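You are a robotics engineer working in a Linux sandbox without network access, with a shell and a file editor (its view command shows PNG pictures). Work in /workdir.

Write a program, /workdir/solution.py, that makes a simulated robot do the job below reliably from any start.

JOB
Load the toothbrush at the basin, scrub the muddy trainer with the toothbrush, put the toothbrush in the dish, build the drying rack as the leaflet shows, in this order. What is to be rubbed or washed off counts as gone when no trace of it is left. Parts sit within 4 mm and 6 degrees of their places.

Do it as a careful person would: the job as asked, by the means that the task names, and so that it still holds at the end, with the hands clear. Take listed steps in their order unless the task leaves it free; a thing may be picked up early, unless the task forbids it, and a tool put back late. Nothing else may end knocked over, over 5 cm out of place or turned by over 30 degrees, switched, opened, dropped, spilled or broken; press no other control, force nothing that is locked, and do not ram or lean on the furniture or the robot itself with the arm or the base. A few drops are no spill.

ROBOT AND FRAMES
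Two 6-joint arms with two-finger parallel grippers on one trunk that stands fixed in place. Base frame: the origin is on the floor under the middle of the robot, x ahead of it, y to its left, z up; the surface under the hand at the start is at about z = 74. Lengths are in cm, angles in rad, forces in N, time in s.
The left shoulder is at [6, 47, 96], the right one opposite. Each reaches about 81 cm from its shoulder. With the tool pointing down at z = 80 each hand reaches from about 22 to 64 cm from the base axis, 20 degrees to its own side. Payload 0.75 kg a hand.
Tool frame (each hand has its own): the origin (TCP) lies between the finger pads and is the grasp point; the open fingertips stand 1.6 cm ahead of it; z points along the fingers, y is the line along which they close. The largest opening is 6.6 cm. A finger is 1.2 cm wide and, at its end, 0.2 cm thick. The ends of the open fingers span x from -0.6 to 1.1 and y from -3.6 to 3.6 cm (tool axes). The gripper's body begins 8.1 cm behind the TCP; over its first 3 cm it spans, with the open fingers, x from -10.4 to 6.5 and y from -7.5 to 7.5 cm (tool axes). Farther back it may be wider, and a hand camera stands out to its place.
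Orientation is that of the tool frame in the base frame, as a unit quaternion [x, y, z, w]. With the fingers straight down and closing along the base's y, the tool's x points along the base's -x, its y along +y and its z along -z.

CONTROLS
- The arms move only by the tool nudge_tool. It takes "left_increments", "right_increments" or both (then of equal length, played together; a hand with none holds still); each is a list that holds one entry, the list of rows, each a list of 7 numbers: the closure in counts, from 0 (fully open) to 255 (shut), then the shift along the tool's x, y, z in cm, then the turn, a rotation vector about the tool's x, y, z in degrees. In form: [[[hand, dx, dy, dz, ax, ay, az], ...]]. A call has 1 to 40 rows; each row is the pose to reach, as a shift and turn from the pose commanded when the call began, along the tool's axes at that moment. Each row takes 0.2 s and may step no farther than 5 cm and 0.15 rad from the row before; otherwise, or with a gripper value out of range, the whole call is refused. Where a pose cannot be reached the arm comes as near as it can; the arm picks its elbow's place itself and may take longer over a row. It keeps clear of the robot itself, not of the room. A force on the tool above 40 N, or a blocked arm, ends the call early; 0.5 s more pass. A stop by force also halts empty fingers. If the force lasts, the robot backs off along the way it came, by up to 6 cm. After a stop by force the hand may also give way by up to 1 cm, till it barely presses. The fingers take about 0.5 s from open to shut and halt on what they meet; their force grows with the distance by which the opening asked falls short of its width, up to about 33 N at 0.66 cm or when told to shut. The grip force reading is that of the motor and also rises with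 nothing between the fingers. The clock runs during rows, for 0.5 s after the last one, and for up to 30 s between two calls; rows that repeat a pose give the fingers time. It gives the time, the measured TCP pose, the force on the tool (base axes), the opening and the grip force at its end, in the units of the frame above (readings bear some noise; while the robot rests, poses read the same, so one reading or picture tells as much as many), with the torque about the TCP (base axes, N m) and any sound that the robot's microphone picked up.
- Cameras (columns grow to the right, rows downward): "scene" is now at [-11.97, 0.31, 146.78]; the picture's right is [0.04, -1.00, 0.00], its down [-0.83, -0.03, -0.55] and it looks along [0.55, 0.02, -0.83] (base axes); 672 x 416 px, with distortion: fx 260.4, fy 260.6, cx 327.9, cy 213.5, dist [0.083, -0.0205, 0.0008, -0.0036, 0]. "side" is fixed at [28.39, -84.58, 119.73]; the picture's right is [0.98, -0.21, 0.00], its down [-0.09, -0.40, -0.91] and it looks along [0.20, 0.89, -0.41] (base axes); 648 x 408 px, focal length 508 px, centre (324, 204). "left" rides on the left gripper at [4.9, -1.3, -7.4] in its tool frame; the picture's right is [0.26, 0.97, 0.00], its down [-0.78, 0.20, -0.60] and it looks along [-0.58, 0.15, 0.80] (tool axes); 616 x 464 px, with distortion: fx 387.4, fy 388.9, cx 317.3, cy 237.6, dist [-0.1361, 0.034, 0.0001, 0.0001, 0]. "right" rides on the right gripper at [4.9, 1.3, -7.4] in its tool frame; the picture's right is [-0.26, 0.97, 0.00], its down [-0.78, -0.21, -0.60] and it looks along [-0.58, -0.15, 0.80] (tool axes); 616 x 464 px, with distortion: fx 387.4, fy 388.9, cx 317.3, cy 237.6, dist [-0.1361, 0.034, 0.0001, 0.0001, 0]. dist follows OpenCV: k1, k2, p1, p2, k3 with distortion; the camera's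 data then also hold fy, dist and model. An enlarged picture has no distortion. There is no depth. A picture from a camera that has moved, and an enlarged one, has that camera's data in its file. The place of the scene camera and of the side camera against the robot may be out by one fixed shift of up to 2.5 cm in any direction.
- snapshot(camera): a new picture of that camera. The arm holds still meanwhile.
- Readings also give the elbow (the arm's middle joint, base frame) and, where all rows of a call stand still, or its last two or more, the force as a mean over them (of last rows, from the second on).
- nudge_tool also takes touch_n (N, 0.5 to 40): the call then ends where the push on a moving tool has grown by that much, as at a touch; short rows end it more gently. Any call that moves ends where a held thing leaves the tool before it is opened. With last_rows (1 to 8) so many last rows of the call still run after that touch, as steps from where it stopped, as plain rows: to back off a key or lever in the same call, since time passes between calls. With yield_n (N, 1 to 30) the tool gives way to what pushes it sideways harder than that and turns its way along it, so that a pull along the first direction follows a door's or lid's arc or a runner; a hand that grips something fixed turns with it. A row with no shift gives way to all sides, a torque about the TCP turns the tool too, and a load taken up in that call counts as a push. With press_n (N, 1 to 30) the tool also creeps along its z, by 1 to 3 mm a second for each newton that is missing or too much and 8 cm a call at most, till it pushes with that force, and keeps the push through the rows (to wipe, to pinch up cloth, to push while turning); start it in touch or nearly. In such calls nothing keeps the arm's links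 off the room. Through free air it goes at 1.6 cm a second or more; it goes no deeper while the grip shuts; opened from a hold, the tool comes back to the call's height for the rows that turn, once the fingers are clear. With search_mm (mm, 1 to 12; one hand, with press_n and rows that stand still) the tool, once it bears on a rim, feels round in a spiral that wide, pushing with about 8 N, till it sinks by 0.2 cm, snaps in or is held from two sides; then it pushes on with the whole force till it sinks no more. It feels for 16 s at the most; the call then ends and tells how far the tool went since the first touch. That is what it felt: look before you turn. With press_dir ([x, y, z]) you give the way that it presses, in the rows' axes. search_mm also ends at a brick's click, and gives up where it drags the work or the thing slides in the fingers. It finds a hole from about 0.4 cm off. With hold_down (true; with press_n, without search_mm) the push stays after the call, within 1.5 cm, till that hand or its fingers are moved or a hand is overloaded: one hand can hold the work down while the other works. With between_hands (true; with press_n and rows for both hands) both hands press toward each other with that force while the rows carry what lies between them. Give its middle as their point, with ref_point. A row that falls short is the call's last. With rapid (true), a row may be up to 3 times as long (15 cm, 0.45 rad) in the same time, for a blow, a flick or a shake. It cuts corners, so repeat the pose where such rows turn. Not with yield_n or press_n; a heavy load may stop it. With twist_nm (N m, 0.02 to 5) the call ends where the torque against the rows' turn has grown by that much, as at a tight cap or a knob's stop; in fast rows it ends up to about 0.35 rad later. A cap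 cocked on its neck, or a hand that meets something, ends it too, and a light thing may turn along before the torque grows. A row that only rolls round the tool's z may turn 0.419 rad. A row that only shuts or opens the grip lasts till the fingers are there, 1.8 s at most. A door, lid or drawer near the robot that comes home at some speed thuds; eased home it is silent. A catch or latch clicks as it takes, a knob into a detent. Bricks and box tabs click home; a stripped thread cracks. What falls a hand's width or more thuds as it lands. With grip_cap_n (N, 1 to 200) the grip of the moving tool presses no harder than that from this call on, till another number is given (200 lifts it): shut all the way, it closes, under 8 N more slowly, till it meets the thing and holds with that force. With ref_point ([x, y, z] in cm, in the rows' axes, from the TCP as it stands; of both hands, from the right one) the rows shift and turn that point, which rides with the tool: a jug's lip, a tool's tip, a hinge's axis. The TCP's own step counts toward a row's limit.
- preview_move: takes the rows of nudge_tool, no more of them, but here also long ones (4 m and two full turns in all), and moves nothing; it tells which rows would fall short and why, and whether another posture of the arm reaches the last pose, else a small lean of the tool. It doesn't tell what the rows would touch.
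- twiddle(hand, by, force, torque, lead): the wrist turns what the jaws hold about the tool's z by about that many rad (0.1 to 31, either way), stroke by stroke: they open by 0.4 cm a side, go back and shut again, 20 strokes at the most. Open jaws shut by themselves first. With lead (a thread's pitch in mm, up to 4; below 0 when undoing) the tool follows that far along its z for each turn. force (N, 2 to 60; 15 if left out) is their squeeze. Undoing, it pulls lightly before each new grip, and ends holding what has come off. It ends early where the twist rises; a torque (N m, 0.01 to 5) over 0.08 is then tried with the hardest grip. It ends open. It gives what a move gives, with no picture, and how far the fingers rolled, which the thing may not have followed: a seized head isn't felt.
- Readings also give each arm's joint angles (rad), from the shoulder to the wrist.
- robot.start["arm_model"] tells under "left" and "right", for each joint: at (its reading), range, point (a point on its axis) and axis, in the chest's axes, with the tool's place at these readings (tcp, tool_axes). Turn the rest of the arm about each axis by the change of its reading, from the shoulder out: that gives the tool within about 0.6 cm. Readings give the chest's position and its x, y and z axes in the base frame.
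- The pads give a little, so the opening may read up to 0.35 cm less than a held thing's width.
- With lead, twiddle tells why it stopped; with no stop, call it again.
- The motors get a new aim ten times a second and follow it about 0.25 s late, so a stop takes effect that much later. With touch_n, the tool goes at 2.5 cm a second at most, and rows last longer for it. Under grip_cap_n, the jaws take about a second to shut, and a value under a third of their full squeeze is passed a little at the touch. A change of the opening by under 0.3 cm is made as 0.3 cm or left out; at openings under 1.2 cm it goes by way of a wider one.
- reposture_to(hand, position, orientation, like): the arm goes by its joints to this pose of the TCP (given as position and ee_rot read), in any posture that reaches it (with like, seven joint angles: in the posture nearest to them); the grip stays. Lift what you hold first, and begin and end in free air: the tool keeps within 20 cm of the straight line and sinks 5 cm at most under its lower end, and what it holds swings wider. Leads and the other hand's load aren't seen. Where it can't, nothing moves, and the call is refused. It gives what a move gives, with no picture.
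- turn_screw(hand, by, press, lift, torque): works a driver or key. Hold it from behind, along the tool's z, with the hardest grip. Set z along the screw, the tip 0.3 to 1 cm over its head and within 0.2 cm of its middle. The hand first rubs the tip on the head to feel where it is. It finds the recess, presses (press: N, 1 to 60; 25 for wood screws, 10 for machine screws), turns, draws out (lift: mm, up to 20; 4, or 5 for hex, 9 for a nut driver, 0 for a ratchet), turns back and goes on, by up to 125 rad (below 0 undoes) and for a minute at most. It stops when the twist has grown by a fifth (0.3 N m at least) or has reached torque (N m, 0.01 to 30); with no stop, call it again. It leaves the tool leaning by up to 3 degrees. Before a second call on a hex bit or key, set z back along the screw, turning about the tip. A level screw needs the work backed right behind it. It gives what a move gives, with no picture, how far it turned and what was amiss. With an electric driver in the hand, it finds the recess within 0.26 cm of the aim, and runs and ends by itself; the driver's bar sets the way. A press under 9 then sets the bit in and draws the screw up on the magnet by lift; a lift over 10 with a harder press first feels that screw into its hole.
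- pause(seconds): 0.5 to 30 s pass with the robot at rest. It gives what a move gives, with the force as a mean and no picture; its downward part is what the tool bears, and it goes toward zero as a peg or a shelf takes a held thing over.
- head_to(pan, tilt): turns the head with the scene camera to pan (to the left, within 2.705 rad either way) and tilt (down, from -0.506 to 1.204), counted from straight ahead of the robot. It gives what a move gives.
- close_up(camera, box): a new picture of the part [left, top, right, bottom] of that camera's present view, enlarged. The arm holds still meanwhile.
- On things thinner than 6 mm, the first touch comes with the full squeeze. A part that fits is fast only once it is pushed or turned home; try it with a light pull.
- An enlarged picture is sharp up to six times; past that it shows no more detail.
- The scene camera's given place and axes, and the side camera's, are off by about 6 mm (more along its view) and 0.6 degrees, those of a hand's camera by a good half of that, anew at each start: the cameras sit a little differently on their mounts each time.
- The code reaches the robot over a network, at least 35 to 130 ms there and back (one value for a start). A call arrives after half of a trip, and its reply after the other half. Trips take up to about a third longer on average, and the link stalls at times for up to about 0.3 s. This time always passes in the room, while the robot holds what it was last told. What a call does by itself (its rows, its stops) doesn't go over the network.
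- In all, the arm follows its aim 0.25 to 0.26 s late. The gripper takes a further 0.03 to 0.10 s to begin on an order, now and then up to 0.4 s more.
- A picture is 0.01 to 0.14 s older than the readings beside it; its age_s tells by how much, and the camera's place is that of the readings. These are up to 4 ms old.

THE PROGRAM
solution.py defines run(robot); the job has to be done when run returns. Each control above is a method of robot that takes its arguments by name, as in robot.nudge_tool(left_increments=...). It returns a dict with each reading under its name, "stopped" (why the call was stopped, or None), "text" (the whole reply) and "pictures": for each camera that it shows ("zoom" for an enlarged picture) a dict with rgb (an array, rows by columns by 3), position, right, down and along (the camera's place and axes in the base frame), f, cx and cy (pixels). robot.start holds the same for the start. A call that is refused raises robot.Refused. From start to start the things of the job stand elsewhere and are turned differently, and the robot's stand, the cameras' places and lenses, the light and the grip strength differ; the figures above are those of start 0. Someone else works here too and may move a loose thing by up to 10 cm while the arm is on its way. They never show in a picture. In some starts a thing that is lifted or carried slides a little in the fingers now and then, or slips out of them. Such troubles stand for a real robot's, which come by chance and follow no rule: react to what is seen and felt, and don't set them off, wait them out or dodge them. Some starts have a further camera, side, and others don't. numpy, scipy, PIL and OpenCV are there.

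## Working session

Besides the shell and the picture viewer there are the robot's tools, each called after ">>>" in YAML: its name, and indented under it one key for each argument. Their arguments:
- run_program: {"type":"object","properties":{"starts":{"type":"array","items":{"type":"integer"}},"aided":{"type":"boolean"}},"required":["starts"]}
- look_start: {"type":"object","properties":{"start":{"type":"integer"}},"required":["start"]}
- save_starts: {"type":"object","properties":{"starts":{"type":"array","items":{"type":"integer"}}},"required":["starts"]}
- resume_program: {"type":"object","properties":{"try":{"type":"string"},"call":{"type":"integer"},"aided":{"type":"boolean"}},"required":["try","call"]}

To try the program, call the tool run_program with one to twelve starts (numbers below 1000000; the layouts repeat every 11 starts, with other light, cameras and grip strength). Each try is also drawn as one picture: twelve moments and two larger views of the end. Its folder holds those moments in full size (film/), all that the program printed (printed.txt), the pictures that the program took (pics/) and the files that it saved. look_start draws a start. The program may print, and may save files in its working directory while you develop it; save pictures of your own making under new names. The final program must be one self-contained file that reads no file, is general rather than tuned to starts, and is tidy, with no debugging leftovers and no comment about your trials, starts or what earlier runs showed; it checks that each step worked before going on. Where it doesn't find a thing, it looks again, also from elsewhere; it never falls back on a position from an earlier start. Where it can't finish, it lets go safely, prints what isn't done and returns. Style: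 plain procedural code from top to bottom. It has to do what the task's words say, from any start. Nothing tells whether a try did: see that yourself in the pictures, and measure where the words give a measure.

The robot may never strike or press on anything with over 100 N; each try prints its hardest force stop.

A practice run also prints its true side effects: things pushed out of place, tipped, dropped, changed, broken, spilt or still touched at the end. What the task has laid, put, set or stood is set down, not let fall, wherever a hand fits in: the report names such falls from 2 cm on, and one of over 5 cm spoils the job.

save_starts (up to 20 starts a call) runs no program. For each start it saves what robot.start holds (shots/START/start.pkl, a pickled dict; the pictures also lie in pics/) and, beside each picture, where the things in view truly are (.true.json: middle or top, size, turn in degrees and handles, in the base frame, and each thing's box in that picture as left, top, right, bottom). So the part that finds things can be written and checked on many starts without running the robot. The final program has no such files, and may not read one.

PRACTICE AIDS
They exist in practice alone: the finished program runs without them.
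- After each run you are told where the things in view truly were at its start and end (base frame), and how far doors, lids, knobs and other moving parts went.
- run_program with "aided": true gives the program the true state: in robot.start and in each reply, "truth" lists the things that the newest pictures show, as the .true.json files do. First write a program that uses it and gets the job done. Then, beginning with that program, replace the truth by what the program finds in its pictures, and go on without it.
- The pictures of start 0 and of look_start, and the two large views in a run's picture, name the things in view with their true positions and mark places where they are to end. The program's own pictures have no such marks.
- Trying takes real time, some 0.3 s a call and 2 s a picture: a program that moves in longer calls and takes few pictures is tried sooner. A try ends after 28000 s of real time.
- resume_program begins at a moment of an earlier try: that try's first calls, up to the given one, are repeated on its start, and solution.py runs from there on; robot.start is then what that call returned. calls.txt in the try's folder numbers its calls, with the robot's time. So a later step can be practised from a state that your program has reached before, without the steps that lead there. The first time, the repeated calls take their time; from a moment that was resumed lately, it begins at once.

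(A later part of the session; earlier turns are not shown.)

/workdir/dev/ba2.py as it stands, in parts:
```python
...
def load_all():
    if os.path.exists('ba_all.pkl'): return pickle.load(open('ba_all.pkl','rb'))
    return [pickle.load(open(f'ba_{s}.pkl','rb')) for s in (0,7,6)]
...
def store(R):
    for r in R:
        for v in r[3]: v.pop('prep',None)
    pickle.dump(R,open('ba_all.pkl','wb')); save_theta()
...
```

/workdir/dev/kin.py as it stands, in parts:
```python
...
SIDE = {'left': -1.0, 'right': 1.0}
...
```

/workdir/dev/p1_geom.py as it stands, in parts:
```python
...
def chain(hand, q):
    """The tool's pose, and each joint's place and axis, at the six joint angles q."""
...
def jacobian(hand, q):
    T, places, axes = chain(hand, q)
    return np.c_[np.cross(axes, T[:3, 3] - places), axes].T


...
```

View /workdir/all_scene.png

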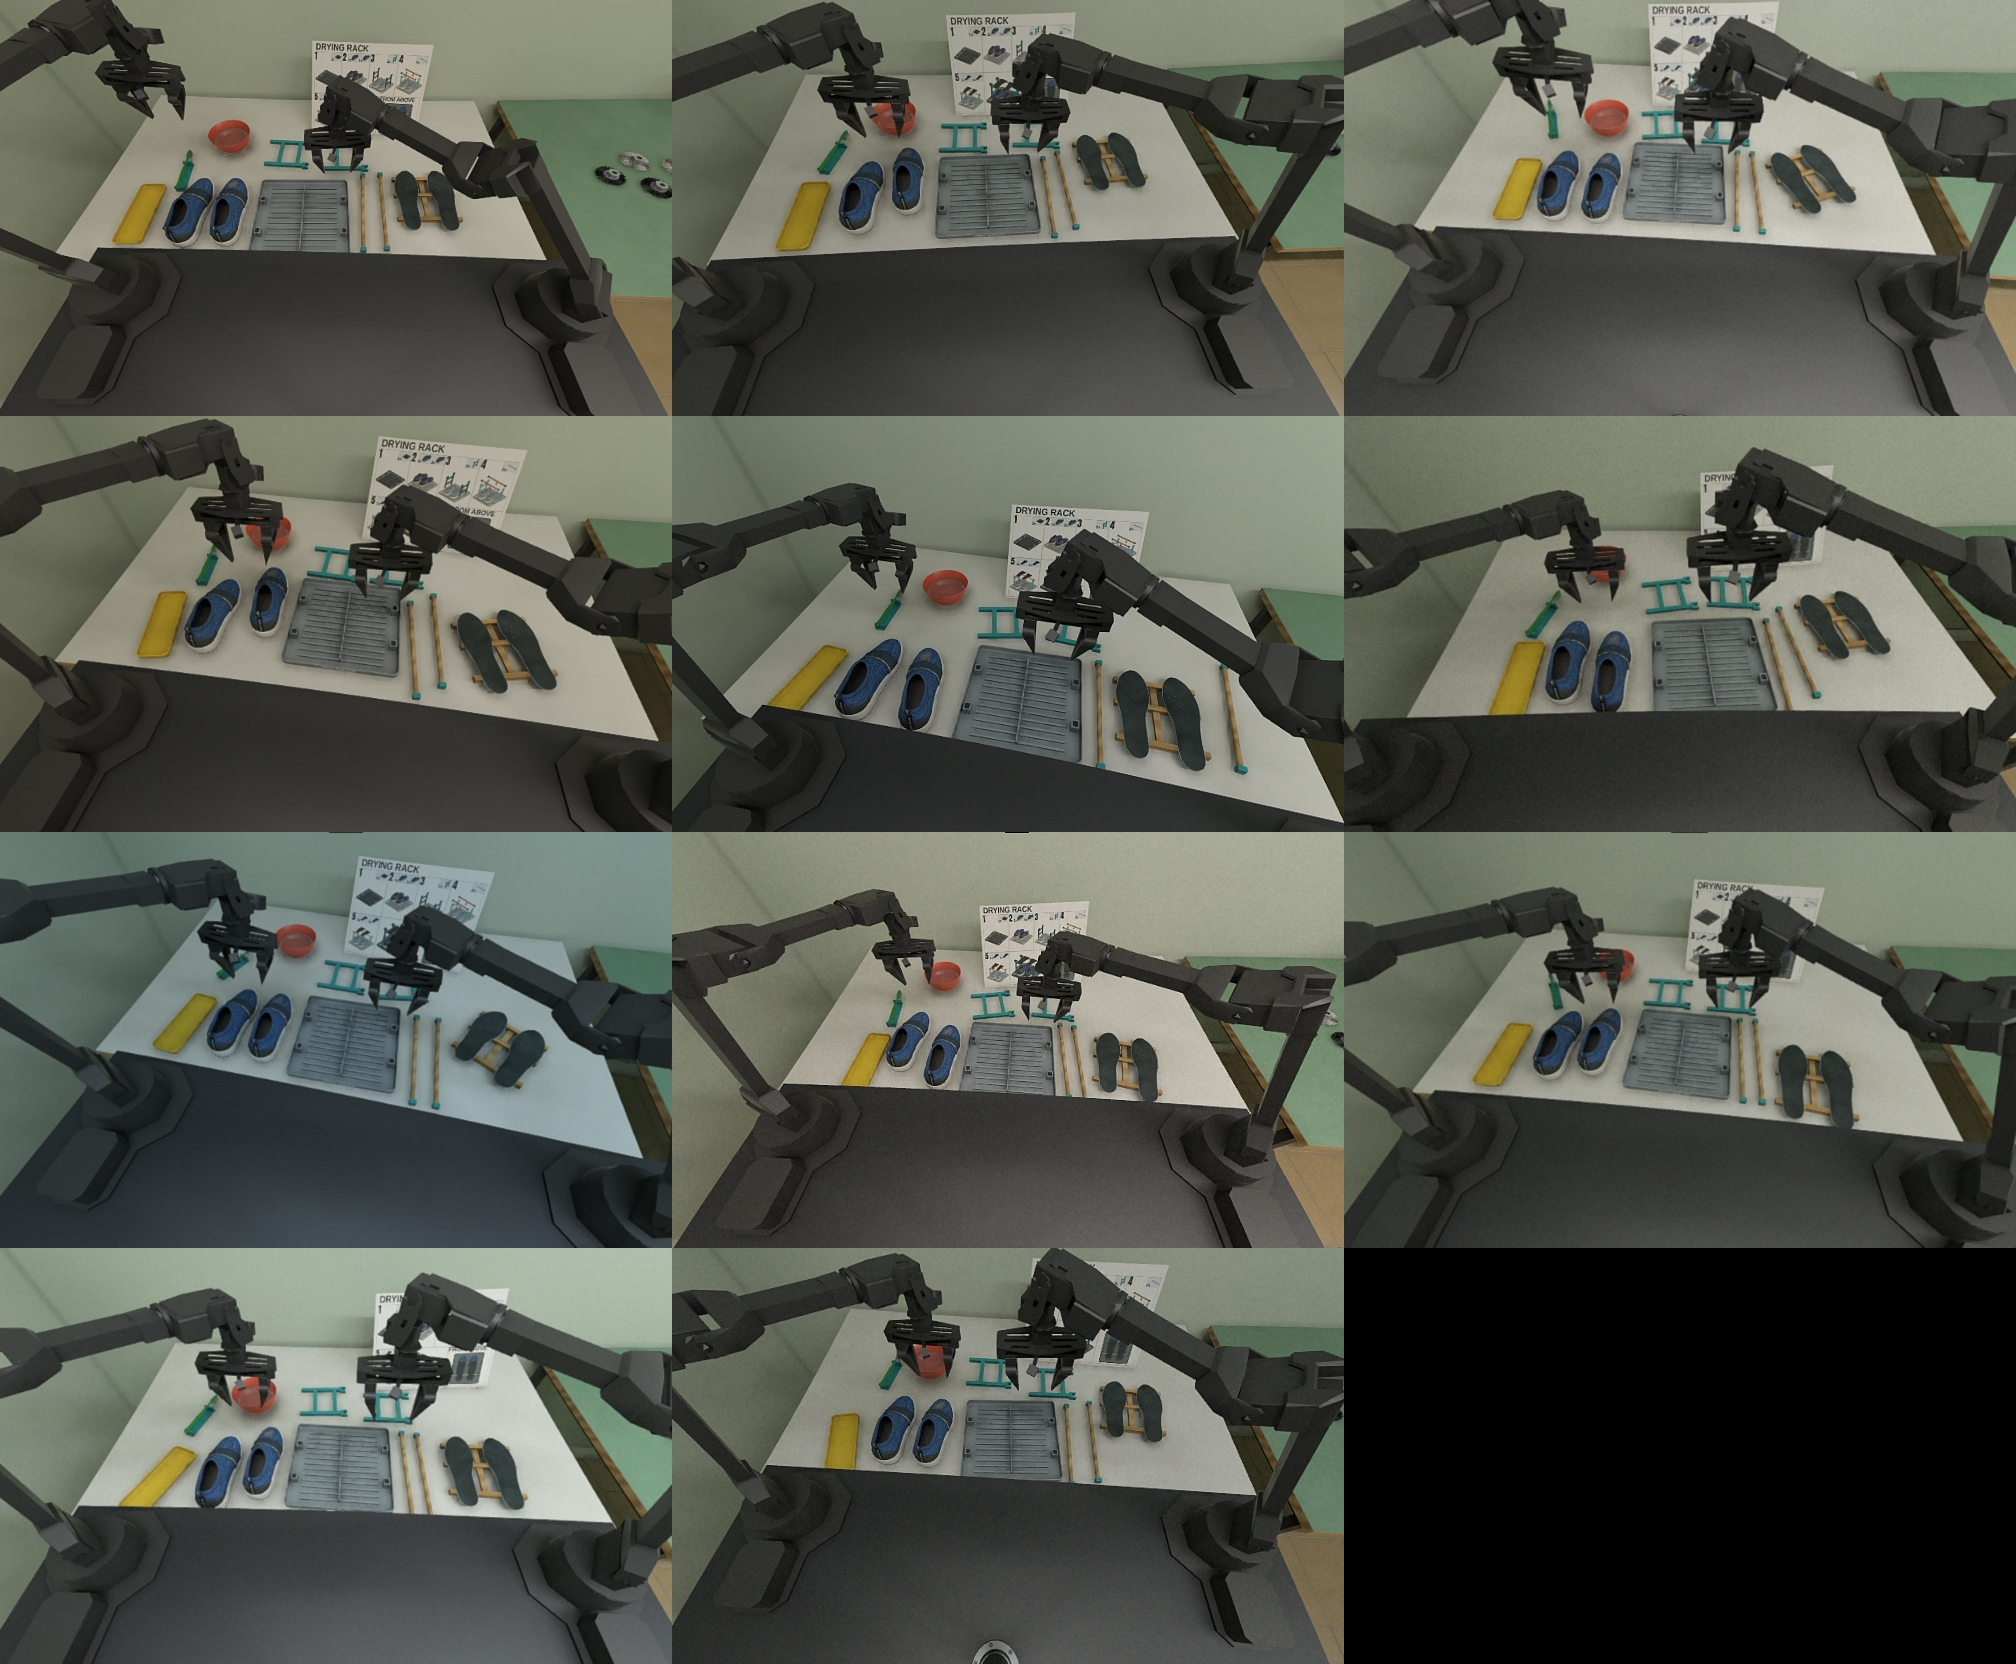

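```bash
cd /workdir; cat solution.py; cat dev/ba1.py dev/ba2.py; ls runs; ls shots/0 shots/0/*; ls start0/pics
```

```text
import numpy as np
from scipy.spatial.transform import Rotation as Rot
SIDE = {'left': -1.0, 'right': 1.0}
R0 = np.array([[0, 0, 1.], [0, 1, 0], [-1, 0, 0]])
def rx(a): c, s = np.cos(a), np.sin(a); return np.array([[1, 0, 0], [0, c, -s], [0, s, c]])
def ry(a): c, s = np.cos(a), np.sin(a); return np.array([[c, 0, s], [0, 1, 0], [-s, 0, c]])
def rz(a): c, s = np.cos(a), np.sin(a); return np.array([[c, -s, 0], [s, c, 0], [0, 0, 1]])
UP = np.array([5.955, 0, 30.0]); FORE = 30.0; HAND = 19.99
def fk(h, q):
    s = SIDE[h]; S = np.array([6, -47 * s, 96.])
    A = rz(s * q[0]); e = S + A @ ry(q[1]) @ UP
    B = A @ ry(q[1] + q[3] - np.pi / 2); w = e + B[:, 0] * FORE
    C = B @ rx(s * q[4]) @ ry(q[5]) @ rx(s * q[6])
    return w + C[:, 0] * HAND, C @ R0
def ik(h, p, R):
    s = SIDE[h]; S = np.array([6, -47 * s, 96.])
    w = np.asarray(p) - R[:, 2] * HAND - S
    psi = np.arctan2(w[1], w[0]); r = np.hypot(w[0], w[1]); d = np.hypot(r, w[2]); L = np.linalg.norm(UP)
    if d > L + FORE: return None, d
    a = np.arccos((L * L + d * d - FORE ** 2) / (2 * L * d)); b = np.arccos((L * L + FORE ** 2 - d * d) / (2 * L * FORE))
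    off = np.arctan2(UP[0], UP[2])
    q1 = np.pi / 2 - np.arctan2(w[2], r) - a - off; q3 = np.pi - b + off
    M = (rz(psi) @ ry(q1 + q3 - np.pi / 2)).T @ R @ R0.T
    q5 = np.arccos(np.clip(M[0, 0], -1, 1)); q4 = np.arctan2(M[1, 0], -M[2, 0]); q6 = np.arctan2(M[0, 1], M[0, 2])
    return np.array([s * psi, q1, 0, q3, s * q4, q5, s * q6]), d
def ori(yaw, pitch, roll=0):
    return rz(np.radians(yaw)) @ ry(-np.radians(pitch)) @ np.diag([-1., 1, -1]) @ rz(np.radians(roll))
import pickle, cv2
LOG = []
def run(robot):
    rng = np.random.default_rng(int(abs(robot.start['left_position'][0]) * 100))
    cmd = {}
    def rec(r, tag, h=None):
        d = dict(r); d['tag'] = tag; d['hand'] = h; d['cmd'] = {k: (v[0].copy(), v[1].copy()) for k, v in cmd.items()}
        LOG.append(d); return r
    def go(h, p, o):
        r = robot.reposture_to(hand=h, position=list(map(float, p)), orientation=list(Rot.from_matrix(o).as_quat()))
        cmd[h] = (np.array(p, float), o)
        return rec(r, 'go', h)
    def nudge(h, p, o, g=0, **kw):
        p0, o0 = cmd[h]; d = o0.T @ (p - p0); a = Rot.from_matrix(o0.T @ o).as_rotvec()
        n = int(max(np.linalg.norm(d) / 3, np.linalg.norm(a) / .1)) + 1
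        rows = [[g, *map(float, d * k / n), *map(float, np.degrees(a) * k / n)] for k in range(1, n + 1)]
        r = getattr(robot, 'nudge_tool')(**{h + '_increments': [rows]}, **kw)
        cmd[h] = (np.array(p, float), o)
        return rec(r, 'nudge', h)
    def snap(h): rec(robot.snapshot(camera=h), 'snap', h)
    rec(robot.start, 'start')
    home = dict(left=[25, 60, 108], right=[25, -60, 108])
    for h in home: go(h, home[h], ori(0, 0))
    snap('scene')
    for cx in (140, 230, 320, 410, 500):
        for cy in (150, 215):
            rec(robot.close_up(camera='scene', box=[cx - 60, cy - 37, cx + 60, cy + 37]), 'zoom', 'scene')
    for h in home:
        s = SIDE[h]
        go(h, [40, -50 * s, 100], ori(0, 30))
        for g in (0, 80, 160, 255, 0):
            nudge(h, *cmd[h], g=g); snap(h)
        n = 0
        while n < 26:
            if h == 'left': tgt = np.array([rng.uniform(28, 62), rng.uniform(5, 50), 77])
            else: tgt = np.array([rng.uniform(28, 62), rng.uniform(-35, 15), 77])
            yaw = -s * rng.uniform(-130, 60) if n % 2 else -s * rng.uniform(-60, 30)
            o = ori(yaw, rng.uniform(-35, 25)) @ rx(np.radians(rng.uniform(-20, 20)))
            look = o @ np.array([-.4, 0, .92])
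            p = tgt - look * rng.uniform(14, 24)
            q, d = ik(h, p, o)
            if q is None or d > 58 or d < 25 or p[2] < (93 if h == 'left' else 88) or p[0] < 24 or abs(q[5]) > 2.1 or abs(q[6]) > 2.9 or abs(q[4]) > 2 or abs(q[5]) < .3: continue
            if (p + o @ [4.9, 0, -7.4])[2] < 93: continue
            try: go(h, p, o)
            except robot.Refused: continue
            snap(h); n += 1
            if n % 5 == 0:
                for k in range(8):
                    dq = np.radians(rng.normal(size=7) * [.5, 2, 0, 1.2, .8, .8, .8])
                    nudge(h, *fk(h, q + dq))
                rec(robot.pause(seconds=1), 'pause', h)
        go(h, home[h], ori(0, 0))
    pickle.dump(LOG, open('log.pkl', 'wb'))
from dv import *
import sys
def load_run(s, run='007'):
    L=pickle.load(open(f'../runs/{run}_start{s}/log.pkl','rb'))
    tr={}
    for r in L:
        for t in r['truth']: tr[(t['name'],tuple(t.get('centre',())))]=t
    things=truth_things(list(tr.values()))
    scene=dict(T=None); sv=[]; hv=[]; mounts={}; white={}
    for k,r in enumerate(L):
        if r['hand']=='scene':
            p=list(r['pictures'].values())[0]
            if scene['T'] is None: scene['T']=camera_pose(p); white['scene']=white_of(p['rgb']); continue
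            sv.append(make_view(p,scene,np.eye(4)))
    for h in SIDE:
        K=[k for k,r in enumerate(L) if r['tag']=='snap' and r['hand']==h]
        m=dict(T=inverse(read_pose(L[K[0]-1],h))@camera_pose(L[K[0]]['pictures'][h])); m0=m['T'].copy()
        f=mk('finger',np.eye(4),'f',6.61); f['shape']=[p for p in f['shape'] if p[0]==1]
        vs=[make_view(L[k]['pictures'][h],m,np.eye(4)) for k in [K[0]]+K[6:10]]
        r=fit(vs,[f],[(m,np.r_[[.3]*3,[.25*DEG]*3])],spans=(30,20,12,6,3,3)); print(h,gap(m0,m['T']),r['share'])
        for k in K[5:]:
            body=dict(T=camera_pose(L[k]['pictures'][h])@inverse(m0),q=np.array(L[k-1][h+'_joint angles'])[[0,1,3,4,5,6]],hand=h,k=k)
            body['read']=body['T'].copy(); v=make_view(L[k]['pictures'][h],body,m['T'])
            v['fing']=mk('finger',body['T'],'f',6.61); v['fing']['shape']=[(l,HIDING,p) for l,_,p in v['fing']['shape']]; v['fing']['kind']='hide'
            hv.append(v)
    return things,scene,sv,hv
def hide_shape(t,w): return [(l,HIDING,p) for l,_,p in finger_shape(THETA['finger'],w)]
import dv; dv.hide_shape=hide_shape; THETA['hide']=np.zeros(1)
if __name__=='__main__':
    s=int(sys.argv[1]); things,scene,sv,hv=load_run(s)
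    T0=scene['T'].copy()
    r=fit(sv,things,[(scene,np.r_[[1.5]*3,[.6*DEG]*3])],spans=(40,30,20,12,8,5,3)); d=gap(T0,scene['T']); print('scene',d[:3],d[3:]/DEG,r['share'])
    for v in hv:
        b=v['body']; ts=things+[v['fing']]
        sweep(v,ts,7)
        for sp in (16,10,6,4,3):
            v['fing']['T']=b['T']; r=fit([v],ts,[(b,np.r_[[1]*3,[2*DEG]*3])],spans=(sp,))
        v['fing']['T']=b['T']; d=gap(b['read'],b['T']); b['good']=(r['seen']*r['share']).sum()/max(r['seen'].sum(),1)
        print(b['hand'],b['k'],d[:3],d[3:]/DEG,b['read'][:3,:3].T@d[3:]/DEG,'%.2f %d'%(b['good'],r['seen'].sum()))
    pickle.dump((things,scene,sv,hv),open(f'ba_{s}.pkl','wb'))
from ba1 import *
import os
def load_all():
    if os.path.exists('ba_all.pkl'): return pickle.load(open('ba_all.pkl','rb'))
    return [pickle.load(open(f'ba_{s}.pkl','rb')) for s in (0,7,6)]
def setup(R,thr=.56):
    scenes=[];free=[]
    for things,scene,sv,hv in R:
        free.append((scene,np.r_[[1.5]*3,[.6*DEG]*3]))
        for t in things: free.append((t,np.array([.04,.04,0,0,0,.35*DEG]) if t['kind'] not in('insole','brush') else np.array([.3,.3,0,0,0,.35*DEG]) if t['kind']=='insole' else np.array([.04,.04,.03,.001,.3*DEG,.35*DEG])))
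        scenes+=[(v,things) for v in sv]
        for v in hv:
            if v['body']['good']>thr:
                scenes.append((v,things+[v['fing']])); free.append((v['body'],np.r_[[1]*3,[2*DEG]*3]))
                v['prep']=lambda v=v: v['fing'].update(T=v['body']['T'])
    return scenes,free
def store(R):
    for r in R:
        for v in r[3]: v.pop('prep',None)
    pickle.dump(R,open('ba_all.pkl','wb')); save_theta()
def smooth(n,m,cols,w,t0):
    A=[]
    for i in range(1,n-1):
        for c in cols:
            a=np.zeros(n*m); a[(i-1)*m+c]=1;a[i*m+c]=-2;a[(i+1)*m+c]=1; A.append(a*w)
    A=np.array(A); return A,A@t0
if __name__=='__main__':
    R=load_all(); scenes,free=setup(R,float(sys.argv[1]))
    sh=np.full((15,15),.3); sh[:,0]=0; sh[[0,1,-1,-2],0]=.1
    ins=np.full((17,3),.2); ins[:,0]=0; ins[-1,0]=.1; ins[-2,0]=.05
    br=np.full((12,4),.1); br[:,0]=0
    kinds=dict(tray=[.1,.1,.1,.1,.1,.1,.1,.1,.1,.1,.01,.02],frame=[.1,.02,.1,.1,.02,.02,.1,.1,.1,.1,.1,.05,.05],rail=[.1,.1,.1,.1],insole=ins.ravel(),shoe=sh.ravel(),brush=br.ravel(),basin=[.3,0,.3,0,.3,0,.3,.1],dish=.1)
    A,b=smooth(15,15,range(1,15),3,shoe_init().ravel())
    bundle(scenes,free,kinds,eval(sys.argv[2]),reg=dict(shoe=(A,b)))
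    for k in ('tray','frame','rail','basin','dish'): print(k,THETA[k].round(3).tolist())
    for things,scene,sv,hv in R:
        for v in hv:
            b=v['body']; ts=things+[v['fing']]; v['fing']['shape']=shape_of(v['fing'])
            if b['good']<=float(sys.argv[1]):
                b['T']=b['read'].copy(); v['fing']['T']=b['T']; sweep(v,ts,8)
                for sp in (16,10,6,4,3): v['fing']['T']=b['T']; r=fit([v],ts,[(b,np.r_[[1]*3,[2*DEG]*3])],spans=(sp,))
                b.pop('T0',None)
            v['fing']['T']=b['T']; r=fit([v],ts,[],spans=(3,)); b['good']=(r['seen']*r['share']).sum()/max(r['seen'].sum(),1)
        print(np.sort([v['body']['good'] for v in hv]))
    store(R)
002_start0
003_start0
004_start0
005_start0
006_start0
007_start0
007_start6
007_start7
shots/0/start.pkl

shots/0:
pics
start.pkl

shots/0/pics:
000_left.json
000_left.png
000_left.true.json
000_right.json
000_right.png
000_right.true.json
000_scene.json
000_scene.png
000_scene.true.json
000_side.json
000_side.png
000_side.true.json
000_left.json
000_left.png
000_right.json
000_right.png
000_scene.json
000_scene.png
000_side.json
000_side.png
```

```bash
cd /workdir/dev; cat > armfit.py <<'E'
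from ba2 import *
R=load_all()
def feats(h,q,mode):
    T,P,A=chain(h,q); J=jacobian(h,q)
    g=np.array([0,0,-1.])
    # mass points
    pts=[(P[1]+P[2])/2,(P[2]+P[3])/2,P[3],T[:3,3]-T[:3,2]*10]
    ms=[.8,.6,.3,.7]; first=[1,2,3,5]
    tau=np.zeros(6)
    for p,m,f in zip(pts,ms,first):
        for j in range(f+1): tau[j]+=m*9.81*np.cross(p-P[j],g)@A[j]/100
    cols=[J[:,j] for j in range(6)]
    if 'f' in mode: cols+=[J[:,j]*tau[j] for j in (1,2,3,4)]
    if 'b' in mode: cols+=[J[:,j]*np.tanh(tau[j]/.05) for j in (3,4)]
    if 'm' in mode: cols+=[np.r_[0,0,0,T[:3,k]] for k in range(2)]+[np.r_[T[:3,k],0,0,0]*DEG for k in range(3)]
    if 's' in mode: cols+=[np.r_[np.eye(3)[k],0,0,0]*DEG for k in range(3)]
    if 'g' in mode: cols+=[J[:,j]*(q[j]) for j in range(6)]
    return np.array(cols).T*DEG,tau
for mode in ('','f','fm','fmb','fms','fmg'):
  print('MODE',mode)
  for things,scene,sv,hv in R:
    for h in SIDE:
        V=[v for v in hv if v['body']['hand']==h and v['body']['good']>.8]
        X=np.array([feats(h,v['body']['q'],mode)[0] for v in V]); Y=np.array([gap(chain(h,v['body']['q'])[0],v['body']['T']) for v in V])
        W=np.r_[[1/.1]*3,[1/(.3*DEG)]*3]
        w=np.ones(len(V))
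        for it in range(5):
            A=(X*W[None,:,None]*w[:,None,None]).reshape(-1,X.shape[2]); y=(Y*W*w[:,None]).ravel()
            c=np.linalg.solve(A.T@A+np.eye(A.shape[1])/25,A.T@y); res=Y-X@c
            e=np.linalg.norm(res*W,axis=1); w=1/np.sqrt(1+(e/(1.5*np.median(e)))**2)
        print(h[0],len(V),'med',np.median(np.abs(res[:,:3]),0),np.median(np.abs(res[:,3:]),0)/DEG,'|',c)
E
python3 armfit.py
```

```text
MODE 
l 20 med [0.29 0.47 0.28] [0.14 0.46 0.15] | [ 1.93 -2.35  3.24 -2.64 -5.4   2.98]
r 25 med [0.04 0.03 0.03] [0.08 0.04 0.08] | [ 0.41  0.09  0.12 -0.76 -0.34 -2.91]
l 21 med [0.09 0.05 0.03] [0.16 0.1  0.09] | [-1.95 -0.34  0.33  4.7   0.11  1.69]
r 24 med [0.06 0.06 0.04] [0.14 0.1  0.11] | [-0.46 -0.55  0.79  1.84 -1.15  2.13]
l 20 med [0.05 0.04 0.08] [0.15 0.07 0.07] | [-0.05  0.51 -0.65 -0.04  1.09 -1.54]
r 25 med [0.02 0.03 0.02] [0.08 0.09 0.05] | [ 0.07 -0.38  0.71  0.18 -1.03  1.97]
MODE f
l 20 med [0.19 0.34 0.1 ] [0.4  0.32 0.13] | [ 1.96 -3.83  0.29 -2.41 -5.61  3.04  0.21  0.88  3.61 -1.42]
r 25 med [0.03 0.03 0.04] [0.05 0.05 0.08] | [ 0.41  0.16 -0.18 -0.78 -0.36 -2.91 -0.01  0.09 -0.42 -0.2 ]
l 21 med [0.09 0.04 0.04] [0.14 0.14 0.08] | [-1.95 -0.45 -0.01  4.71  0.05  1.69  0.02  0.11  0.21 -0.51]
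r 24 med [0.05 0.05 0.02] [0.16 0.14 0.12] | [-0.44 -0.74 -0.4   1.81 -1.2   2.16  0.02  0.36  0.04 -0.24]
l 20 med [0.05 0.04 0.05] [0.12 0.1  0.06] | [-0.05  0.92 -0.87 -0.06  1.12 -1.55 -0.06  0.05 -0.51  0.16]
r 25 med [0.02 0.03 0.03] [0.08 0.12 0.05] | [ 0.07 -0.62  0.62  0.18 -1.04  1.98  0.03  0.03 -0.1  -0.11]
MODE fm
l 20 med [0.19 0.35 0.08] [0.41 0.33 0.13] | [ 2.01 -3.56  0.32 -2.53 -5.26  3.1   0.19  0.81  3.49 -1.32  0.33 -0.33  1.22  0.27 -0.12]
r 25 med [0.03 0.03 0.04] [0.07 0.06 0.09] | [ 0.4   0.17 -0.16 -0.77 -0.35 -2.92 -0.01  0.08 -0.42 -0.19  0.03 -0.02  0.22  0.26  0.06]
l 21 med [0.08 0.04 0.03] [0.1  0.12 0.1 ] | [-1.88 -0.35 -0.22  4.53  0.22  1.8   0.01  0.13  0.11 -0.6   0.25 -0.13  0.04  0.31  0.08]
r 24 med [0.05 0.05 0.02] [0.08 0.13 0.11] | [-0.39 -0.67 -0.45  1.71 -1.11  2.23  0.02  0.35  0.07 -0.31 -0.22 -0.1   0.25  0.26  0.27]
l 20 med [0.06 0.04 0.05] [0.12 0.09 0.05] | [-0.04  0.98 -0.66 -0.09  1.18 -1.53 -0.06 -0.02 -0.58  0.1   0.02 -0.1  -0.08  0.35 -0.11]
r 25 med [0.02 0.03 0.03] [0.06 0.1  0.04] | [ 0.05 -0.56  0.7   0.23 -0.94  1.95  0.03 -0.01 -0.05 -0.09  0.04 -0.13  0.29  0.13 -0.03]
MODE fmb
l 20 med [0.18 0.37 0.08] [0.46 0.35 0.13] | [ 2.02 -3.58  0.83 -2.45 -5.25  3.12  0.2   0.66  0.6  -2.85  0.63  0.3   0.36 -0.35  1.19  0.28 -0.14]
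r 25 med [0.03 0.03 0.04] [0.06 0.05 0.08] | [ 0.4   0.17 -0.15 -0.77 -0.35 -2.92 -0.01  0.08 -0.31 -0.06 -0.02 -0.02  0.03 -0.02  0.22  0.26  0.06]
l 21 med [0.08 0.04 0.03] [0.11 0.12 0.09] | [-1.88 -0.35 -0.22  4.53  0.22  1.8   0.01  0.13 -0.31 -0.67  0.05  0.01  0.25 -0.12  0.04  0.32  0.08]
r 24 med [0.05 0.05 0.02] [0.07 0.13 0.11] | [-0.39 -0.67 -0.44  1.71 -1.11  2.23  0.02  0.35 -0.04 -0.3   0.02 -0.   -0.22 -0.1   0.25  0.26  0.27]
l 20 med [0.05 0.05 0.05] [0.1  0.1  0.05] | [-0.03  0.97 -0.64 -0.08  1.17 -1.53 -0.06 -0.02  0.05  0.04 -0.11  0.01  0.03 -0.09 -0.07  0.37 -0.11]
r 25 med [0.02 0.03 0.03] [0.06 0.09 0.04] | [ 0.05 -0.56  0.71  0.22 -0.94  1.95  0.03 -0.01 -0.21  0.11  0.03 -0.04  0.03 -0.13  0.29  0.15 -0.03]
MODE fms
l 20 med [0.19 0.35 0.08] [0.41 0.33 0.13] | [ 2.01 -3.56  0.32 -2.53 -5.26  3.1   0.19  0.81  3.49 -1.32  0.33 -0.33  1.22  0.27 -0.12 -2.16  0.32 -0.14]
r 25 med [0.03 0.03 0.04] [0.07 0.06 0.09] | [ 0.4   0.17 -0.16 -0.77 -0.35 -2.92 -0.01  0.08 -0.42 -0.19  0.03 -0.02  0.22  0.26  0.06 -0.15  0.09 -0.05]
l 21 med [0.08 0.04 0.03] [0.1  0.12 0.1 ] | [-1.88 -0.35 -0.22  4.53  0.22  1.8   0.01  0.13  0.11 -0.6   0.25 -0.13  0.04  0.31  0.08 -0.05  0.37 -0.05]
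r 24 med [0.05 0.05 0.02] [0.08 0.13 0.11] | [-0.39 -0.67 -0.45  1.71 -1.11  2.23  0.02  0.35  0.07 -0.31 -0.22 -0.1   0.25  0.26  0.27 -0.26 -0.15 -0.15]
l 20 med [0.06 0.04 0.05] [0.12 0.09 0.05] | [-0.04  0.98 -0.66 -0.09  1.18 -1.53 -0.06 -0.02 -0.58  0.1   0.02 -0.1  -0.08  0.35 -0.11  0.28 -0.07  0.04]
r 25 med [0.02 0.03 0.03] [0.06 0.1  0.04] | [ 0.05 -0.56  0.7   0.23 -0.94  1.95  0.03 -0.01 -0.05 -0.09  0.04 -0.13  0.29  0.13 -0.03 -0.23 -0.03 -0.01]
MODE fmg
l 20 med [0.16 0.19 0.11] [0.29 0.32 0.54] | [ 1.27 -2.65  6.63 -2.54 -2.95  2.82  0.02 -0.08  2.16 -3.39  0.23 -0.37  0.57 -0.33  0.21  1.72 -0.32 -1.68  0.1  -1.89  0.29]
r 25 med [0.03 0.03 0.03] [0.06 0.05 0.07] | [ 0.42 -0.53  0.78 -0.77 -0.85 -2.92  0.14 -0.17 -0.66  0.76  0.02 -0.02  0.21  0.24  0.05 -0.02 -0.79 -0.03 -0.16  0.41  0.05]
l 21 med [0.06 0.06 0.03] [0.11 0.1  0.1 ] | [-1.99  0.98  0.58  4.51  0.26  1.81 -0.24  0.12  0.69 -0.19  0.26 -0.13  0.05  0.24  0.03  0.25  0.92 -0.45  0.42 -0.03 -0.08]
r 24 med [0.03 0.03 0.04] [0.07 0.08 0.14] | [-0.59 -0.41  1.14  1.7  -0.32  2.24 -0.03  0.16 -0.22 -1.2  -0.22 -0.1   0.15  0.16  0.24  0.33 -0.13 -0.48 -0.09 -0.71  0.05]
l 20 med [0.05 0.02 0.04] [0.1  0.09 0.09] | [ 0.02  0.48 -1.59 -0.09  1.   -1.53  0.04  0.07 -0.42 -0.26  0.01 -0.13  0.04  0.32 -0.09 -0.28 -0.25  0.34  0.02  0.14 -0.05]
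r 25 med [0.03 0.02 0.03] [0.06 0.07 0.06] | [-0.06 -0.55  0.84  0.23 -0.72  1.92  0.03 -0.02 -0.26 -0.33  0.05 -0.14  0.16  0.15  0.04  0.19 -0.07 -0.07  0.01 -0.17  0.08]
```

```bash
cd /workdir/dev; cat > armfit2.py <<'E'
from ba2 import *
R=load_all()
def solve(h,V):
    c=np.zeros(6); W=np.r_[[1/.1]*3,[1/(.3*DEG)]*3]; w=np.ones(len(V))
    for it in range(10):
        X=np.array([jacobian(h,v['body']['q']+c) for v in V]); Y=np.array([gap(chain(h,v['body']['q']+c)[0],v['body']['T']) for v in V])
        if it: e=np.linalg.norm(Y*W,axis=1); w=1/np.sqrt(1+(e/(1.5*np.median(e)))**2)
        A=(X*W[None,:,None]*w[:,None,None]).reshape(-1,6); y=(Y*W*w[:,None]).ravel()
        c=c+np.linalg.lstsq(A,y,rcond=None)[0]
    return c,Y
for things,scene,sv,hv in R:
    for h in SIDE:
        A=[v for v in hv if v['body']['hand']==h]
        for rep in range(2):
            c,Y=solve(h,[v for v in A if v['body']['good']>.8])
            for v in A:
                b=v['body']; ts=things+[v['fing']]; b['T']=chain(h,b['q']+c)[0]; b.pop('T0',None)
                for sp in (10,6,4,3,3): v['fing']['T']=b['T']; r=fit([v],ts,[(b,np.r_[[1]*3,[2*DEG]*3])],spans=(sp,))
                b['good']=(r['seen']*r['share']).sum()/max(r['seen'].sum(),1); b['sd']=np.sqrt(np.diag(r['cover']))
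        c,Y=solve(h,[v for v in A if v['body']['good']>.8])
        print(h,c/DEG,len(Y),np.median(np.abs(Y[:,:3]),0),np.median(np.abs(Y[:,3:]),0)/DEG,'max',np.abs(Y[:,:3]).max(0),np.abs(Y[:,3:]).max(0)/DEG, np.min([v['body']['good'] for v in A]))
        if things is R[0][0] and h=='left':
            for v,y in zip([v for v in A if v['body']['good']>.8],Y): print(v['body']['q'],y[:3],y[3:]/DEG,v['body']['good'].round(2),v['body']['sd'][:3])
store(R)
E
python3 armfit2.py
```

```text
left [ 1.97 -2.4   3.53 -2.84 -5.64  3.19] 21 [0.22 0.37 0.26] [0.15 0.42 0.19] max [0.84 0.83 0.86] [0.43 0.84 0.58] 0.4516957626153607
[ 0.74 -0.04  1.91 -0.    1.4   0.55] [-0.29 -0.73  0.22] [ 0.   -0.15  0.24] 0.99 [0.02 0.03 0.02]
[0.23 0.03 2.   0.45 1.18 0.85] [0.09 0.04 0.15] [-0.21 -0.57  0.06] 0.96 [0.03 0.02 0.02]
[0.41 0.79 0.8  0.46 1.37 1.4 ] [-0.7   0.54 -0.64] [ 0.31 -0.84 -0.3 ] 0.98 [0.05 0.04 0.02]
[0.11 0.75 0.9  0.27 1.77 0.01] [-0.84  0.76 -0.53] [-0.16 -0.44 -0.41] 0.91 [0.06 0.05 0.04]
[0.77 0.42 1.29 0.04 1.32 1.68] [-0.28 -0.37 -0.26] [ 0.25 -0.39  0.19] 0.97 [0.02 0.02 0.02]
[ 0.63  0.32  1.56 -0.07  1.72 -0.15] [-0.31 -0.33 -0.18] [-0.14  0.12  0.51] 0.98 [0.03 0.03 0.01]
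[-0.12 -0.44  2.4   0.32  1.33  0.54] [-0.08  0.35  0.86] [ 0.06 -0.49  0.18] 0.97 [0.06 0.04 0.04]
[ 0.27 -0.17  2.12  0.06  1.1  -0.07] [ 0.04 -0.05  0.43] [ 0.07 -0.39  0.01] 0.95 [0.03 0.04 0.03]
[0.69 0.62 0.99 0.48 1.86 0.92] [-0.4  -0.05 -0.61] [-0.29 -0.4  -0.23] 0.99 [0.03 0.03 0.01]
[ 0.06  0.16  1.91  0.45  1.24 -1.13] [-0.02  0.37  0.1 ] [-0.29 -0.56 -0.18] 0.96 [0.02 0.02 0.03]
[ 0.81  0.    1.98 -0.02  0.93  0.69] [-0.18 -0.79  0.16] [ 0.06 -0.42  0.32] 0.98 [0.02 0.03 0.03]
[0.34 0.41 1.41 0.07 1.21 0.7 ] [-0.21  0.28 -0.23] [ 0.05 -0.5   0.19] 0.97 [0.05 0.04 0.03]
[-0.22 -0.01  1.98  0.1   1.18 -1.11] [-0.22  0.83  0.46] [-0.01 -0.27  0.03] 0.96 [0.04 0.03 0.04]
[ 0.29 -0.04  1.96 -0.26  1.63 -0.38] [-0.17 -0.06  0.41] [-0.15  0.09  0.58] 0.97 [0.06 0.04 0.04]
[0.36 0.2  1.7  0.09 1.64 0.29] [-0.14 -0.12 -0.03] [-0.43 -0.25  0.33] 0.95 [0.03 0.02 0.03]
[0.42 0.68 0.85 0.36 1.58 1.11] [-0.59  0.42 -0.57] [ 0.11 -0.71 -0.25] 0.96 [0.05 0.05 0.02]
[ 0.17  0.09  1.81  0.2   1.22 -0.3 ] [-0.06  0.3   0.14] [-0.11 -0.44 -0.03] 0.97 [0.03 0.03 0.02]
[ 0.72 -0.09  1.94  0.27  1.27  1.59] [-0.24 -0.76  0.37] [-0.06 -0.47  0.05] 0.92 [0.04 0.03 0.03]
[0.16 0.66 1.   0.06 1.93 0.51] [-0.67  0.59 -0.45] [-0.21 -0.18  0.04] 0.98 [0.04 0.04 0.05]
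[ 0.39  0.36  1.66  0.14  1.7  -0.25] [-0.22 -0.01 -0.18] [-0.42 -0.19  0.31] 0.98 [0.05 0.03 0.02]
[0.02 0.17 1.67 0.16 1.5  0.99] [-0.23  0.41  0.15] [ 0.19 -0.57  0.1 ] 0.94 [0.07 0.04 0.04]
right [ 0.4   0.08  0.14 -0.75 -0.37 -2.92] 26 [0.04 0.03 0.03] [0.09 0.07 0.08] max [0.13 0.12 0.11] [0.23 0.22 0.23] 0.9559160968282928
left [-1.91 -0.39  0.52  4.67 -0.01  1.74] 26 [0.1  0.06 0.04] [0.17 0.13 0.09] max [0.28 0.23 0.27] [0.41 0.33 0.2 ] 0.8026341765930495
right [-0.44 -0.58  0.85  1.83 -1.21  2.13] 26 [0.08 0.07 0.05] [0.11 0.11 0.1 ] max [0.22 0.19 0.2 ] [0.39 0.35 0.48] 0.936580380504903
left [-0.07  0.51 -0.61 -0.08  1.08 -1.58] 26 [0.05 0.05 0.08] [0.15 0.09 0.07] max [0.19 0.21 0.22] [0.56 0.32 0.2 ] 0.8088655111058033
right [ 0.09 -0.38  0.72  0.17 -1.04  1.99] 26 [0.02 0.03 0.02] [0.09 0.09 0.04] max [0.09 0.14 0.14] [0.26 0.21 0.19] 0.9135308913898527
```

```bash
cd /workdir/dev; cat > armfit3.py <<'E'
from ba2 import *
R=load_all()
def feats(h,q,mode):
    T,P,A=chain(h,q); J=jacobian(h,q)
    g=np.array([0,0,-1.])
    pts=[(P[1]+P[2])/2,(P[2]+P[3])/2,P[3],T[:3,3]-T[:3,2]*10]
    ms=[.8,.6,.3,.7]; first=[1,2,3,5]
    tau=np.zeros(6)
    for p,m,f in zip(pts,ms,first):
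        for j in range(f+1): tau[j]+=m*9.81*np.cross(p-P[j],g)@A[j]/100
    cols=[J[:,j]*DEG for j in range(6)]
    if 'f' in mode: cols+=[J[:,j]*tau[j]*DEG*.2 for j in (1,2,3,4)]
    if 'm' in mode: cols+=[np.r_[0,0,0,T[:3,k]]*DEG*.1 for k in range(2)]+[np.r_[T[:3,k],0,0,0]*.1 for k in range(3)]
    if 's' in mode: cols+=[np.r_[np.eye(3)[k],0,0,0] for k in range(3)]
    if 't' in mode: cols+=[np.r_[np.cross(np.eye(3)[k],T[:3,3]-P[0]),np.eye(3)[k]]*DEG for k in range(2)]
    if 'l' in mode: cols+=[np.r_[(P[2]-P[1])/30,0,0,0],np.r_[(P[3]-P[2])/30,0,0,0]]
    if 'g' in mode: cols+=[J[:,j]*(q[j])*DEG for j in range(6)]
    return np.array(cols).T
for mode in ('','s','t','l','m','st','sm','stmf'):
  print('MODE',mode)
  for things,scene,sv,hv in R:
    for h in SIDE:
        V=[v for v in hv if v['body']['hand']==h and v['body']['good']>.8]
        if not mode: print(np.abs([gap(chain(h,v['body']['q'])[0],v['body']['read']) for v in V]).max(0))
        W=np.r_[[1/.1]*3,[1/(.3*DEG)]*3]
        w=np.ones(len(V)); c0=np.zeros(6)
        for it in range(5):
            X=np.array([feats(h,v['body']['q']+c0*DEG,mode) for v in V]); Y=np.array([gap(chain(h,v['body']['q']+c0*DEG)[0],v['body']['T']) for v in V])+X[:,:,:6]@c0
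            A=(X*W[None,:,None]*w[:,None,None]).reshape(-1,X.shape[2]); y=(Y*W*w[:,None]).ravel()
            c=np.linalg.solve(A.T@A+np.eye(A.shape[1])/25,A.T@y); res=Y-X@c; c0=c[:6]
        print(h[0],len(V),'rms',np.sqrt(np.mean(res[:,:3]**2,0)),np.sqrt(np.mean(res[:,3:]**2,0))/DEG,'|',c)
E
python3 armfit3.py
```

```text
MODE 
[0.08 0.08 0.07 0.   0.   0.01]
l 21 rms [0.37 0.47 0.38] [0.24 0.53 0.28] | [ 1.96 -2.3   3.43 -2.9  -5.52  3.15]
[0.07 0.07 0.07 0.   0.   0.  ]
r 26 rms [0.05 0.05 0.05] [0.11 0.11 0.09] | [ 0.4   0.07  0.14 -0.75 -0.36 -2.92]
[0.1  0.08 0.1  0.   0.   0.  ]
l 26 rms [0.14 0.09 0.07] [0.21 0.14 0.1 ] | [-1.91 -0.34  0.45  4.66  0.04  1.75]
[0.08 0.13 0.06 0.   0.   0.  ]
r 26 rms [0.09 0.09 0.07] [0.18 0.17 0.19] | [-0.44 -0.56  0.84  1.83 -1.18  2.13]
[0.1  0.1  0.06 0.   0.   0.01]
l 26 rms [0.09 0.1  0.1 ] [0.24 0.13 0.09] | [-0.07  0.52 -0.61 -0.1   1.09 -1.58]
[0.11 0.11 0.13 0.   0.   0.  ]
r 26 rms [0.05 0.06 0.05] [0.12 0.12 0.08] | [ 0.09 -0.38  0.71  0.17 -1.04  1.99]
MODE s
l 21 rms [0.05 0.06 0.08] [0.14 0.12 0.16] | [ 1.01  0.17 -0.54 -2.96 -4.35  2.43 -1.87 -0.02 -0.23]
r 26 rms [0.03 0.04 0.05] [0.09 0.09 0.07] | [ 0.21  0.01 -0.02 -0.79 -0.15 -3.07 -0.11  0.11 -0.13]
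l 26 rms [0.04 0.03 0.06] [0.13 0.13 0.07] | [-1.53 -0.13 -0.28  4.74  0.45  2.17 -0.06  0.39 -0.22]
r 26 rms [0.04 0.03 0.06] [0.13 0.1  0.08] | [-0.44 -0.15 -0.36  1.78 -0.51  2.18 -0.34 -0.22 -0.3 ]
l 26 rms [0.05 0.04 0.08] [0.23 0.16 0.08] | [ 0.06  0.07  0.06 -0.09  0.93 -1.46  0.31  0.02 -0.  ]
r 26 rms [0.04 0.03 0.04] [0.11 0.1  0.07] | [-0.03 -0.13  0.28  0.15 -0.86  1.89 -0.19 -0.   -0.02]
MODE t
l 21 rms [0.37 0.46 0.37] [0.31 0.45 0.23] | [ 1.74 -2.43  3.45 -2.36 -5.48  2.8   0.62 -0.14]
r 26 rms [0.05 0.04 0.03] [0.09 0.09 0.09] | [ 0.34  0.28  0.14 -0.58 -0.35 -3.02 -0.03 -0.29]
l 26 rms [0.14 0.09 0.06] [0.14 0.1  0.1 ] | [-1.83 -0.06  0.46  4.46  0.01  1.88 -0.34 -0.15]
r 26 rms [0.1  0.09 0.06] [0.12 0.15 0.17] | [-0.37 -0.71  0.84  1.59 -1.21  2.28  0.15  0.28]
l 26 rms [0.09 0.09 0.07] [0.08 0.13 0.09] | [-0.11  1.2  -0.59  0.    1.07 -1.66 -0.07 -0.74]
r 26 rms [0.04 0.06 0.05] [0.08 0.09 0.08] | [ 0.07 -0.19  0.72  0.23 -1.05  1.96  0.04 -0.21]
MODE l
l 21 rms [0.18 0.45 0.11] [0.22 0.24 0.23] | [ 1.92 -0.5   1.01 -2.84 -5.36  3.17 -0.3  -1.19]
r 26 rms [0.05 0.04 0.04] [0.11 0.1  0.08] | [ 0.4   0.11 -0.06 -0.76 -0.22 -2.9  -0.09 -0.01]
l 26 rms [0.11 0.09 0.06] [0.19 0.13 0.07] | [-1.92 -0.05 -0.22  4.66  0.37  1.79 -0.2  -0.15]
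r 26 rms [0.04 0.07 0.06] [0.15 0.11 0.14] | [-0.42 -0.24  0.17  1.79 -0.93  2.17 -0.2  -0.2 ]
l 26 rms [0.07 0.1  0.07] [0.22 0.15 0.08] | [-0.07  0.12 -0.07 -0.1   1.02 -1.58  0.03  0.24]
r 26 rms [0.04 0.06 0.04] [0.12 0.11 0.08] | [ 0.09 -0.23  0.52  0.17 -1.02  1.99 -0.01 -0.09]
MODE m
l 21 rms [0.32 0.43 0.3 ] [0.37 0.39 0.29] | [ 1.89 -1.41  2.86 -2.85 -5.45  3.04  3.5  -6.37  4.    1.31 -3.01]
r 26 rms [0.04 0.03 0.04] [0.11 0.09 0.08] | [ 0.35  0.06  0.   -0.76 -0.22 -2.95  0.22 -0.08  0.31  0.43  0.91]
l 26 rms [0.11 0.08 0.07] [0.15 0.14 0.08] | [-1.82 -0.29  0.18  4.63  0.34  1.88  1.15 -1.5   0.06  1.13  1.07]
r 26 rms [0.07 0.07 0.09] [0.1  0.13 0.12] | [-0.45 -0.6   0.66  1.73 -0.95  2.16 -1.6  -1.14  0.28  0.54  1.49]
l 26 rms [0.08 0.08 0.1 ] [0.23 0.12 0.1 ] | [-0.01  0.49 -0.64 -0.07  1.21 -1.53 -0.37 -0.78 -0.26  0.91  0.4 ]
r 26 rms [0.04 0.04 0.05] [0.09 0.09 0.06] | [ 0.04 -0.24  0.53  0.21 -0.91  1.94  0.39 -1.43  0.67  0.16 -0.11]
MODE st
l 21 rms [0.06 0.06 0.05] [0.14 0.1  0.14] | [ 0.97  0.23 -0.5  -2.7  -4.35  2.33 -1.84  0.02 -0.23  0.25 -0.2 ]
r 26 rms [0.04 0.03 0.03] [0.07 0.08 0.07] | [ 0.21  0.24 -0.05 -0.65 -0.13 -3.11 -0.09  0.08 -0.13  0.   -0.27]
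l 26 rms [0.03 0.03 0.04] [0.08 0.09 0.07] | [-1.48  0.22 -0.24  4.57  0.36  2.25 -0.07  0.38 -0.17 -0.32 -0.19]
r 26 rms [0.03 0.03 0.03] [0.07 0.07 0.06] | [-0.4  -0.27 -0.38  1.47 -0.57  2.32 -0.38 -0.19 -0.27  0.19  0.34]
l 26 rms [0.05 0.04 0.04] [0.09 0.12 0.08] | [ 0.    0.68  0.07  0.05  0.88 -1.56  0.29  0.02  0.02 -0.   -0.64]
r 26 rms [0.04 0.03 0.04] [0.08 0.07 0.06] | [-0.04  0.12  0.29  0.2  -0.89  1.87 -0.19 -0.01 -0.01  0.09 -0.25]
MODE sm
l 21 rms [0.05 0.06 0.08] [0.09 0.1  0.15] | [ 1.01  0.22 -0.55 -2.95 -4.24  2.43  0.93 -2.06  0.1   0.18  0.26 -1.83 -0.03 -0.18]
r 26 rms [0.03 0.03 0.04] [0.1  0.09 0.07] | [ 0.23  0.01 -0.02 -0.78 -0.14 -3.05  0.15 -0.08  0.27  0.25  0.33 -0.07  0.1  -0.1 ]
l 26 rms [0.03 0.03 0.06] [0.11 0.12 0.07] | [-1.52 -0.05 -0.3   4.68  0.47  2.18  1.06 -0.93  0.23  0.29  0.67 -0.04  0.36 -0.12]
r 26 rms [0.03 0.02 0.05] [0.08 0.08 0.07] | [-0.4  -0.12 -0.27  1.69 -0.59  2.23 -1.58 -0.68 -0.07  0.21  0.49 -0.31 -0.22 -0.19]
l 26 rms [0.04 0.04 0.07] [0.21 0.14 0.08] | [ 0.03  0.13 -0.03 -0.09  1.04 -1.49 -0.34 -1.34  0.43  0.36 -0.15  0.31 -0.04 -0.03]
r 26 rms [0.03 0.03 0.04] [0.08 0.08 0.06] | [-0.06 -0.07  0.26  0.2  -0.84  1.86  0.43 -1.29  0.34  0.15  0.14 -0.16 -0.    0.03]
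MODE stmf
l 21 rms [0.05 0.05 0.05] [0.08 0.08 0.14] | [ 1.   -0.05 -0.53 -2.71 -4.18  2.36  0.05  0.01  0.49 -1.38  1.57 -1.79  0.11  0.17  0.07 -1.77  0.01 -0.25  0.34 -0.01]
r 26 rms [0.03 0.03 0.03] [0.05 0.08 0.07] | [ 0.24  0.19 -0.2  -0.68 -0.16 -3.08  0.    0.23 -1.57 -0.86 -0.26  0.07  0.21  0.23 -0.17 -0.07  0.07 -0.15 -0.02 -0.24]
l 26 rms [0.02 0.03 0.04] [0.07 0.07 0.07] | [-1.49  0.11 -0.31  4.56  0.4   2.24  0.07  0.08 -0.07 -0.38  0.49 -0.82  0.18  0.21  0.64 -0.05  0.35 -0.11 -0.29 -0.15]
r 26 rms [0.03 0.03 0.03] [0.05 0.04 0.06] | [-0.35 -0.47 -0.59  1.47 -0.64  2.36  0.05  0.53 -0.13  0.15 -0.86 -0.54 -0.03  0.21  0.58 -0.32 -0.2  -0.18  0.1   0.37]
l 26 rms [0.04 0.03 0.04] [0.08 0.1  0.08] | [-0.03  0.88 -0.18  0.03  0.85 -1.59 -0.12  0.27 -1.12 -0.67  0.7  -0.57  0.35  0.48 -0.24  0.25 -0.04  0.03  0.04 -0.61]
r 26 rms [0.03 0.03 0.04] [0.06 0.07 0.06] | [-0.05 -0.01  0.39  0.2  -0.82  1.87  0.02 -0.22 -1.33 -0.25  0.23 -0.92  0.34  0.13 -0.25 -0.17 -0.01 -0.04  0.03 -0.12]
```

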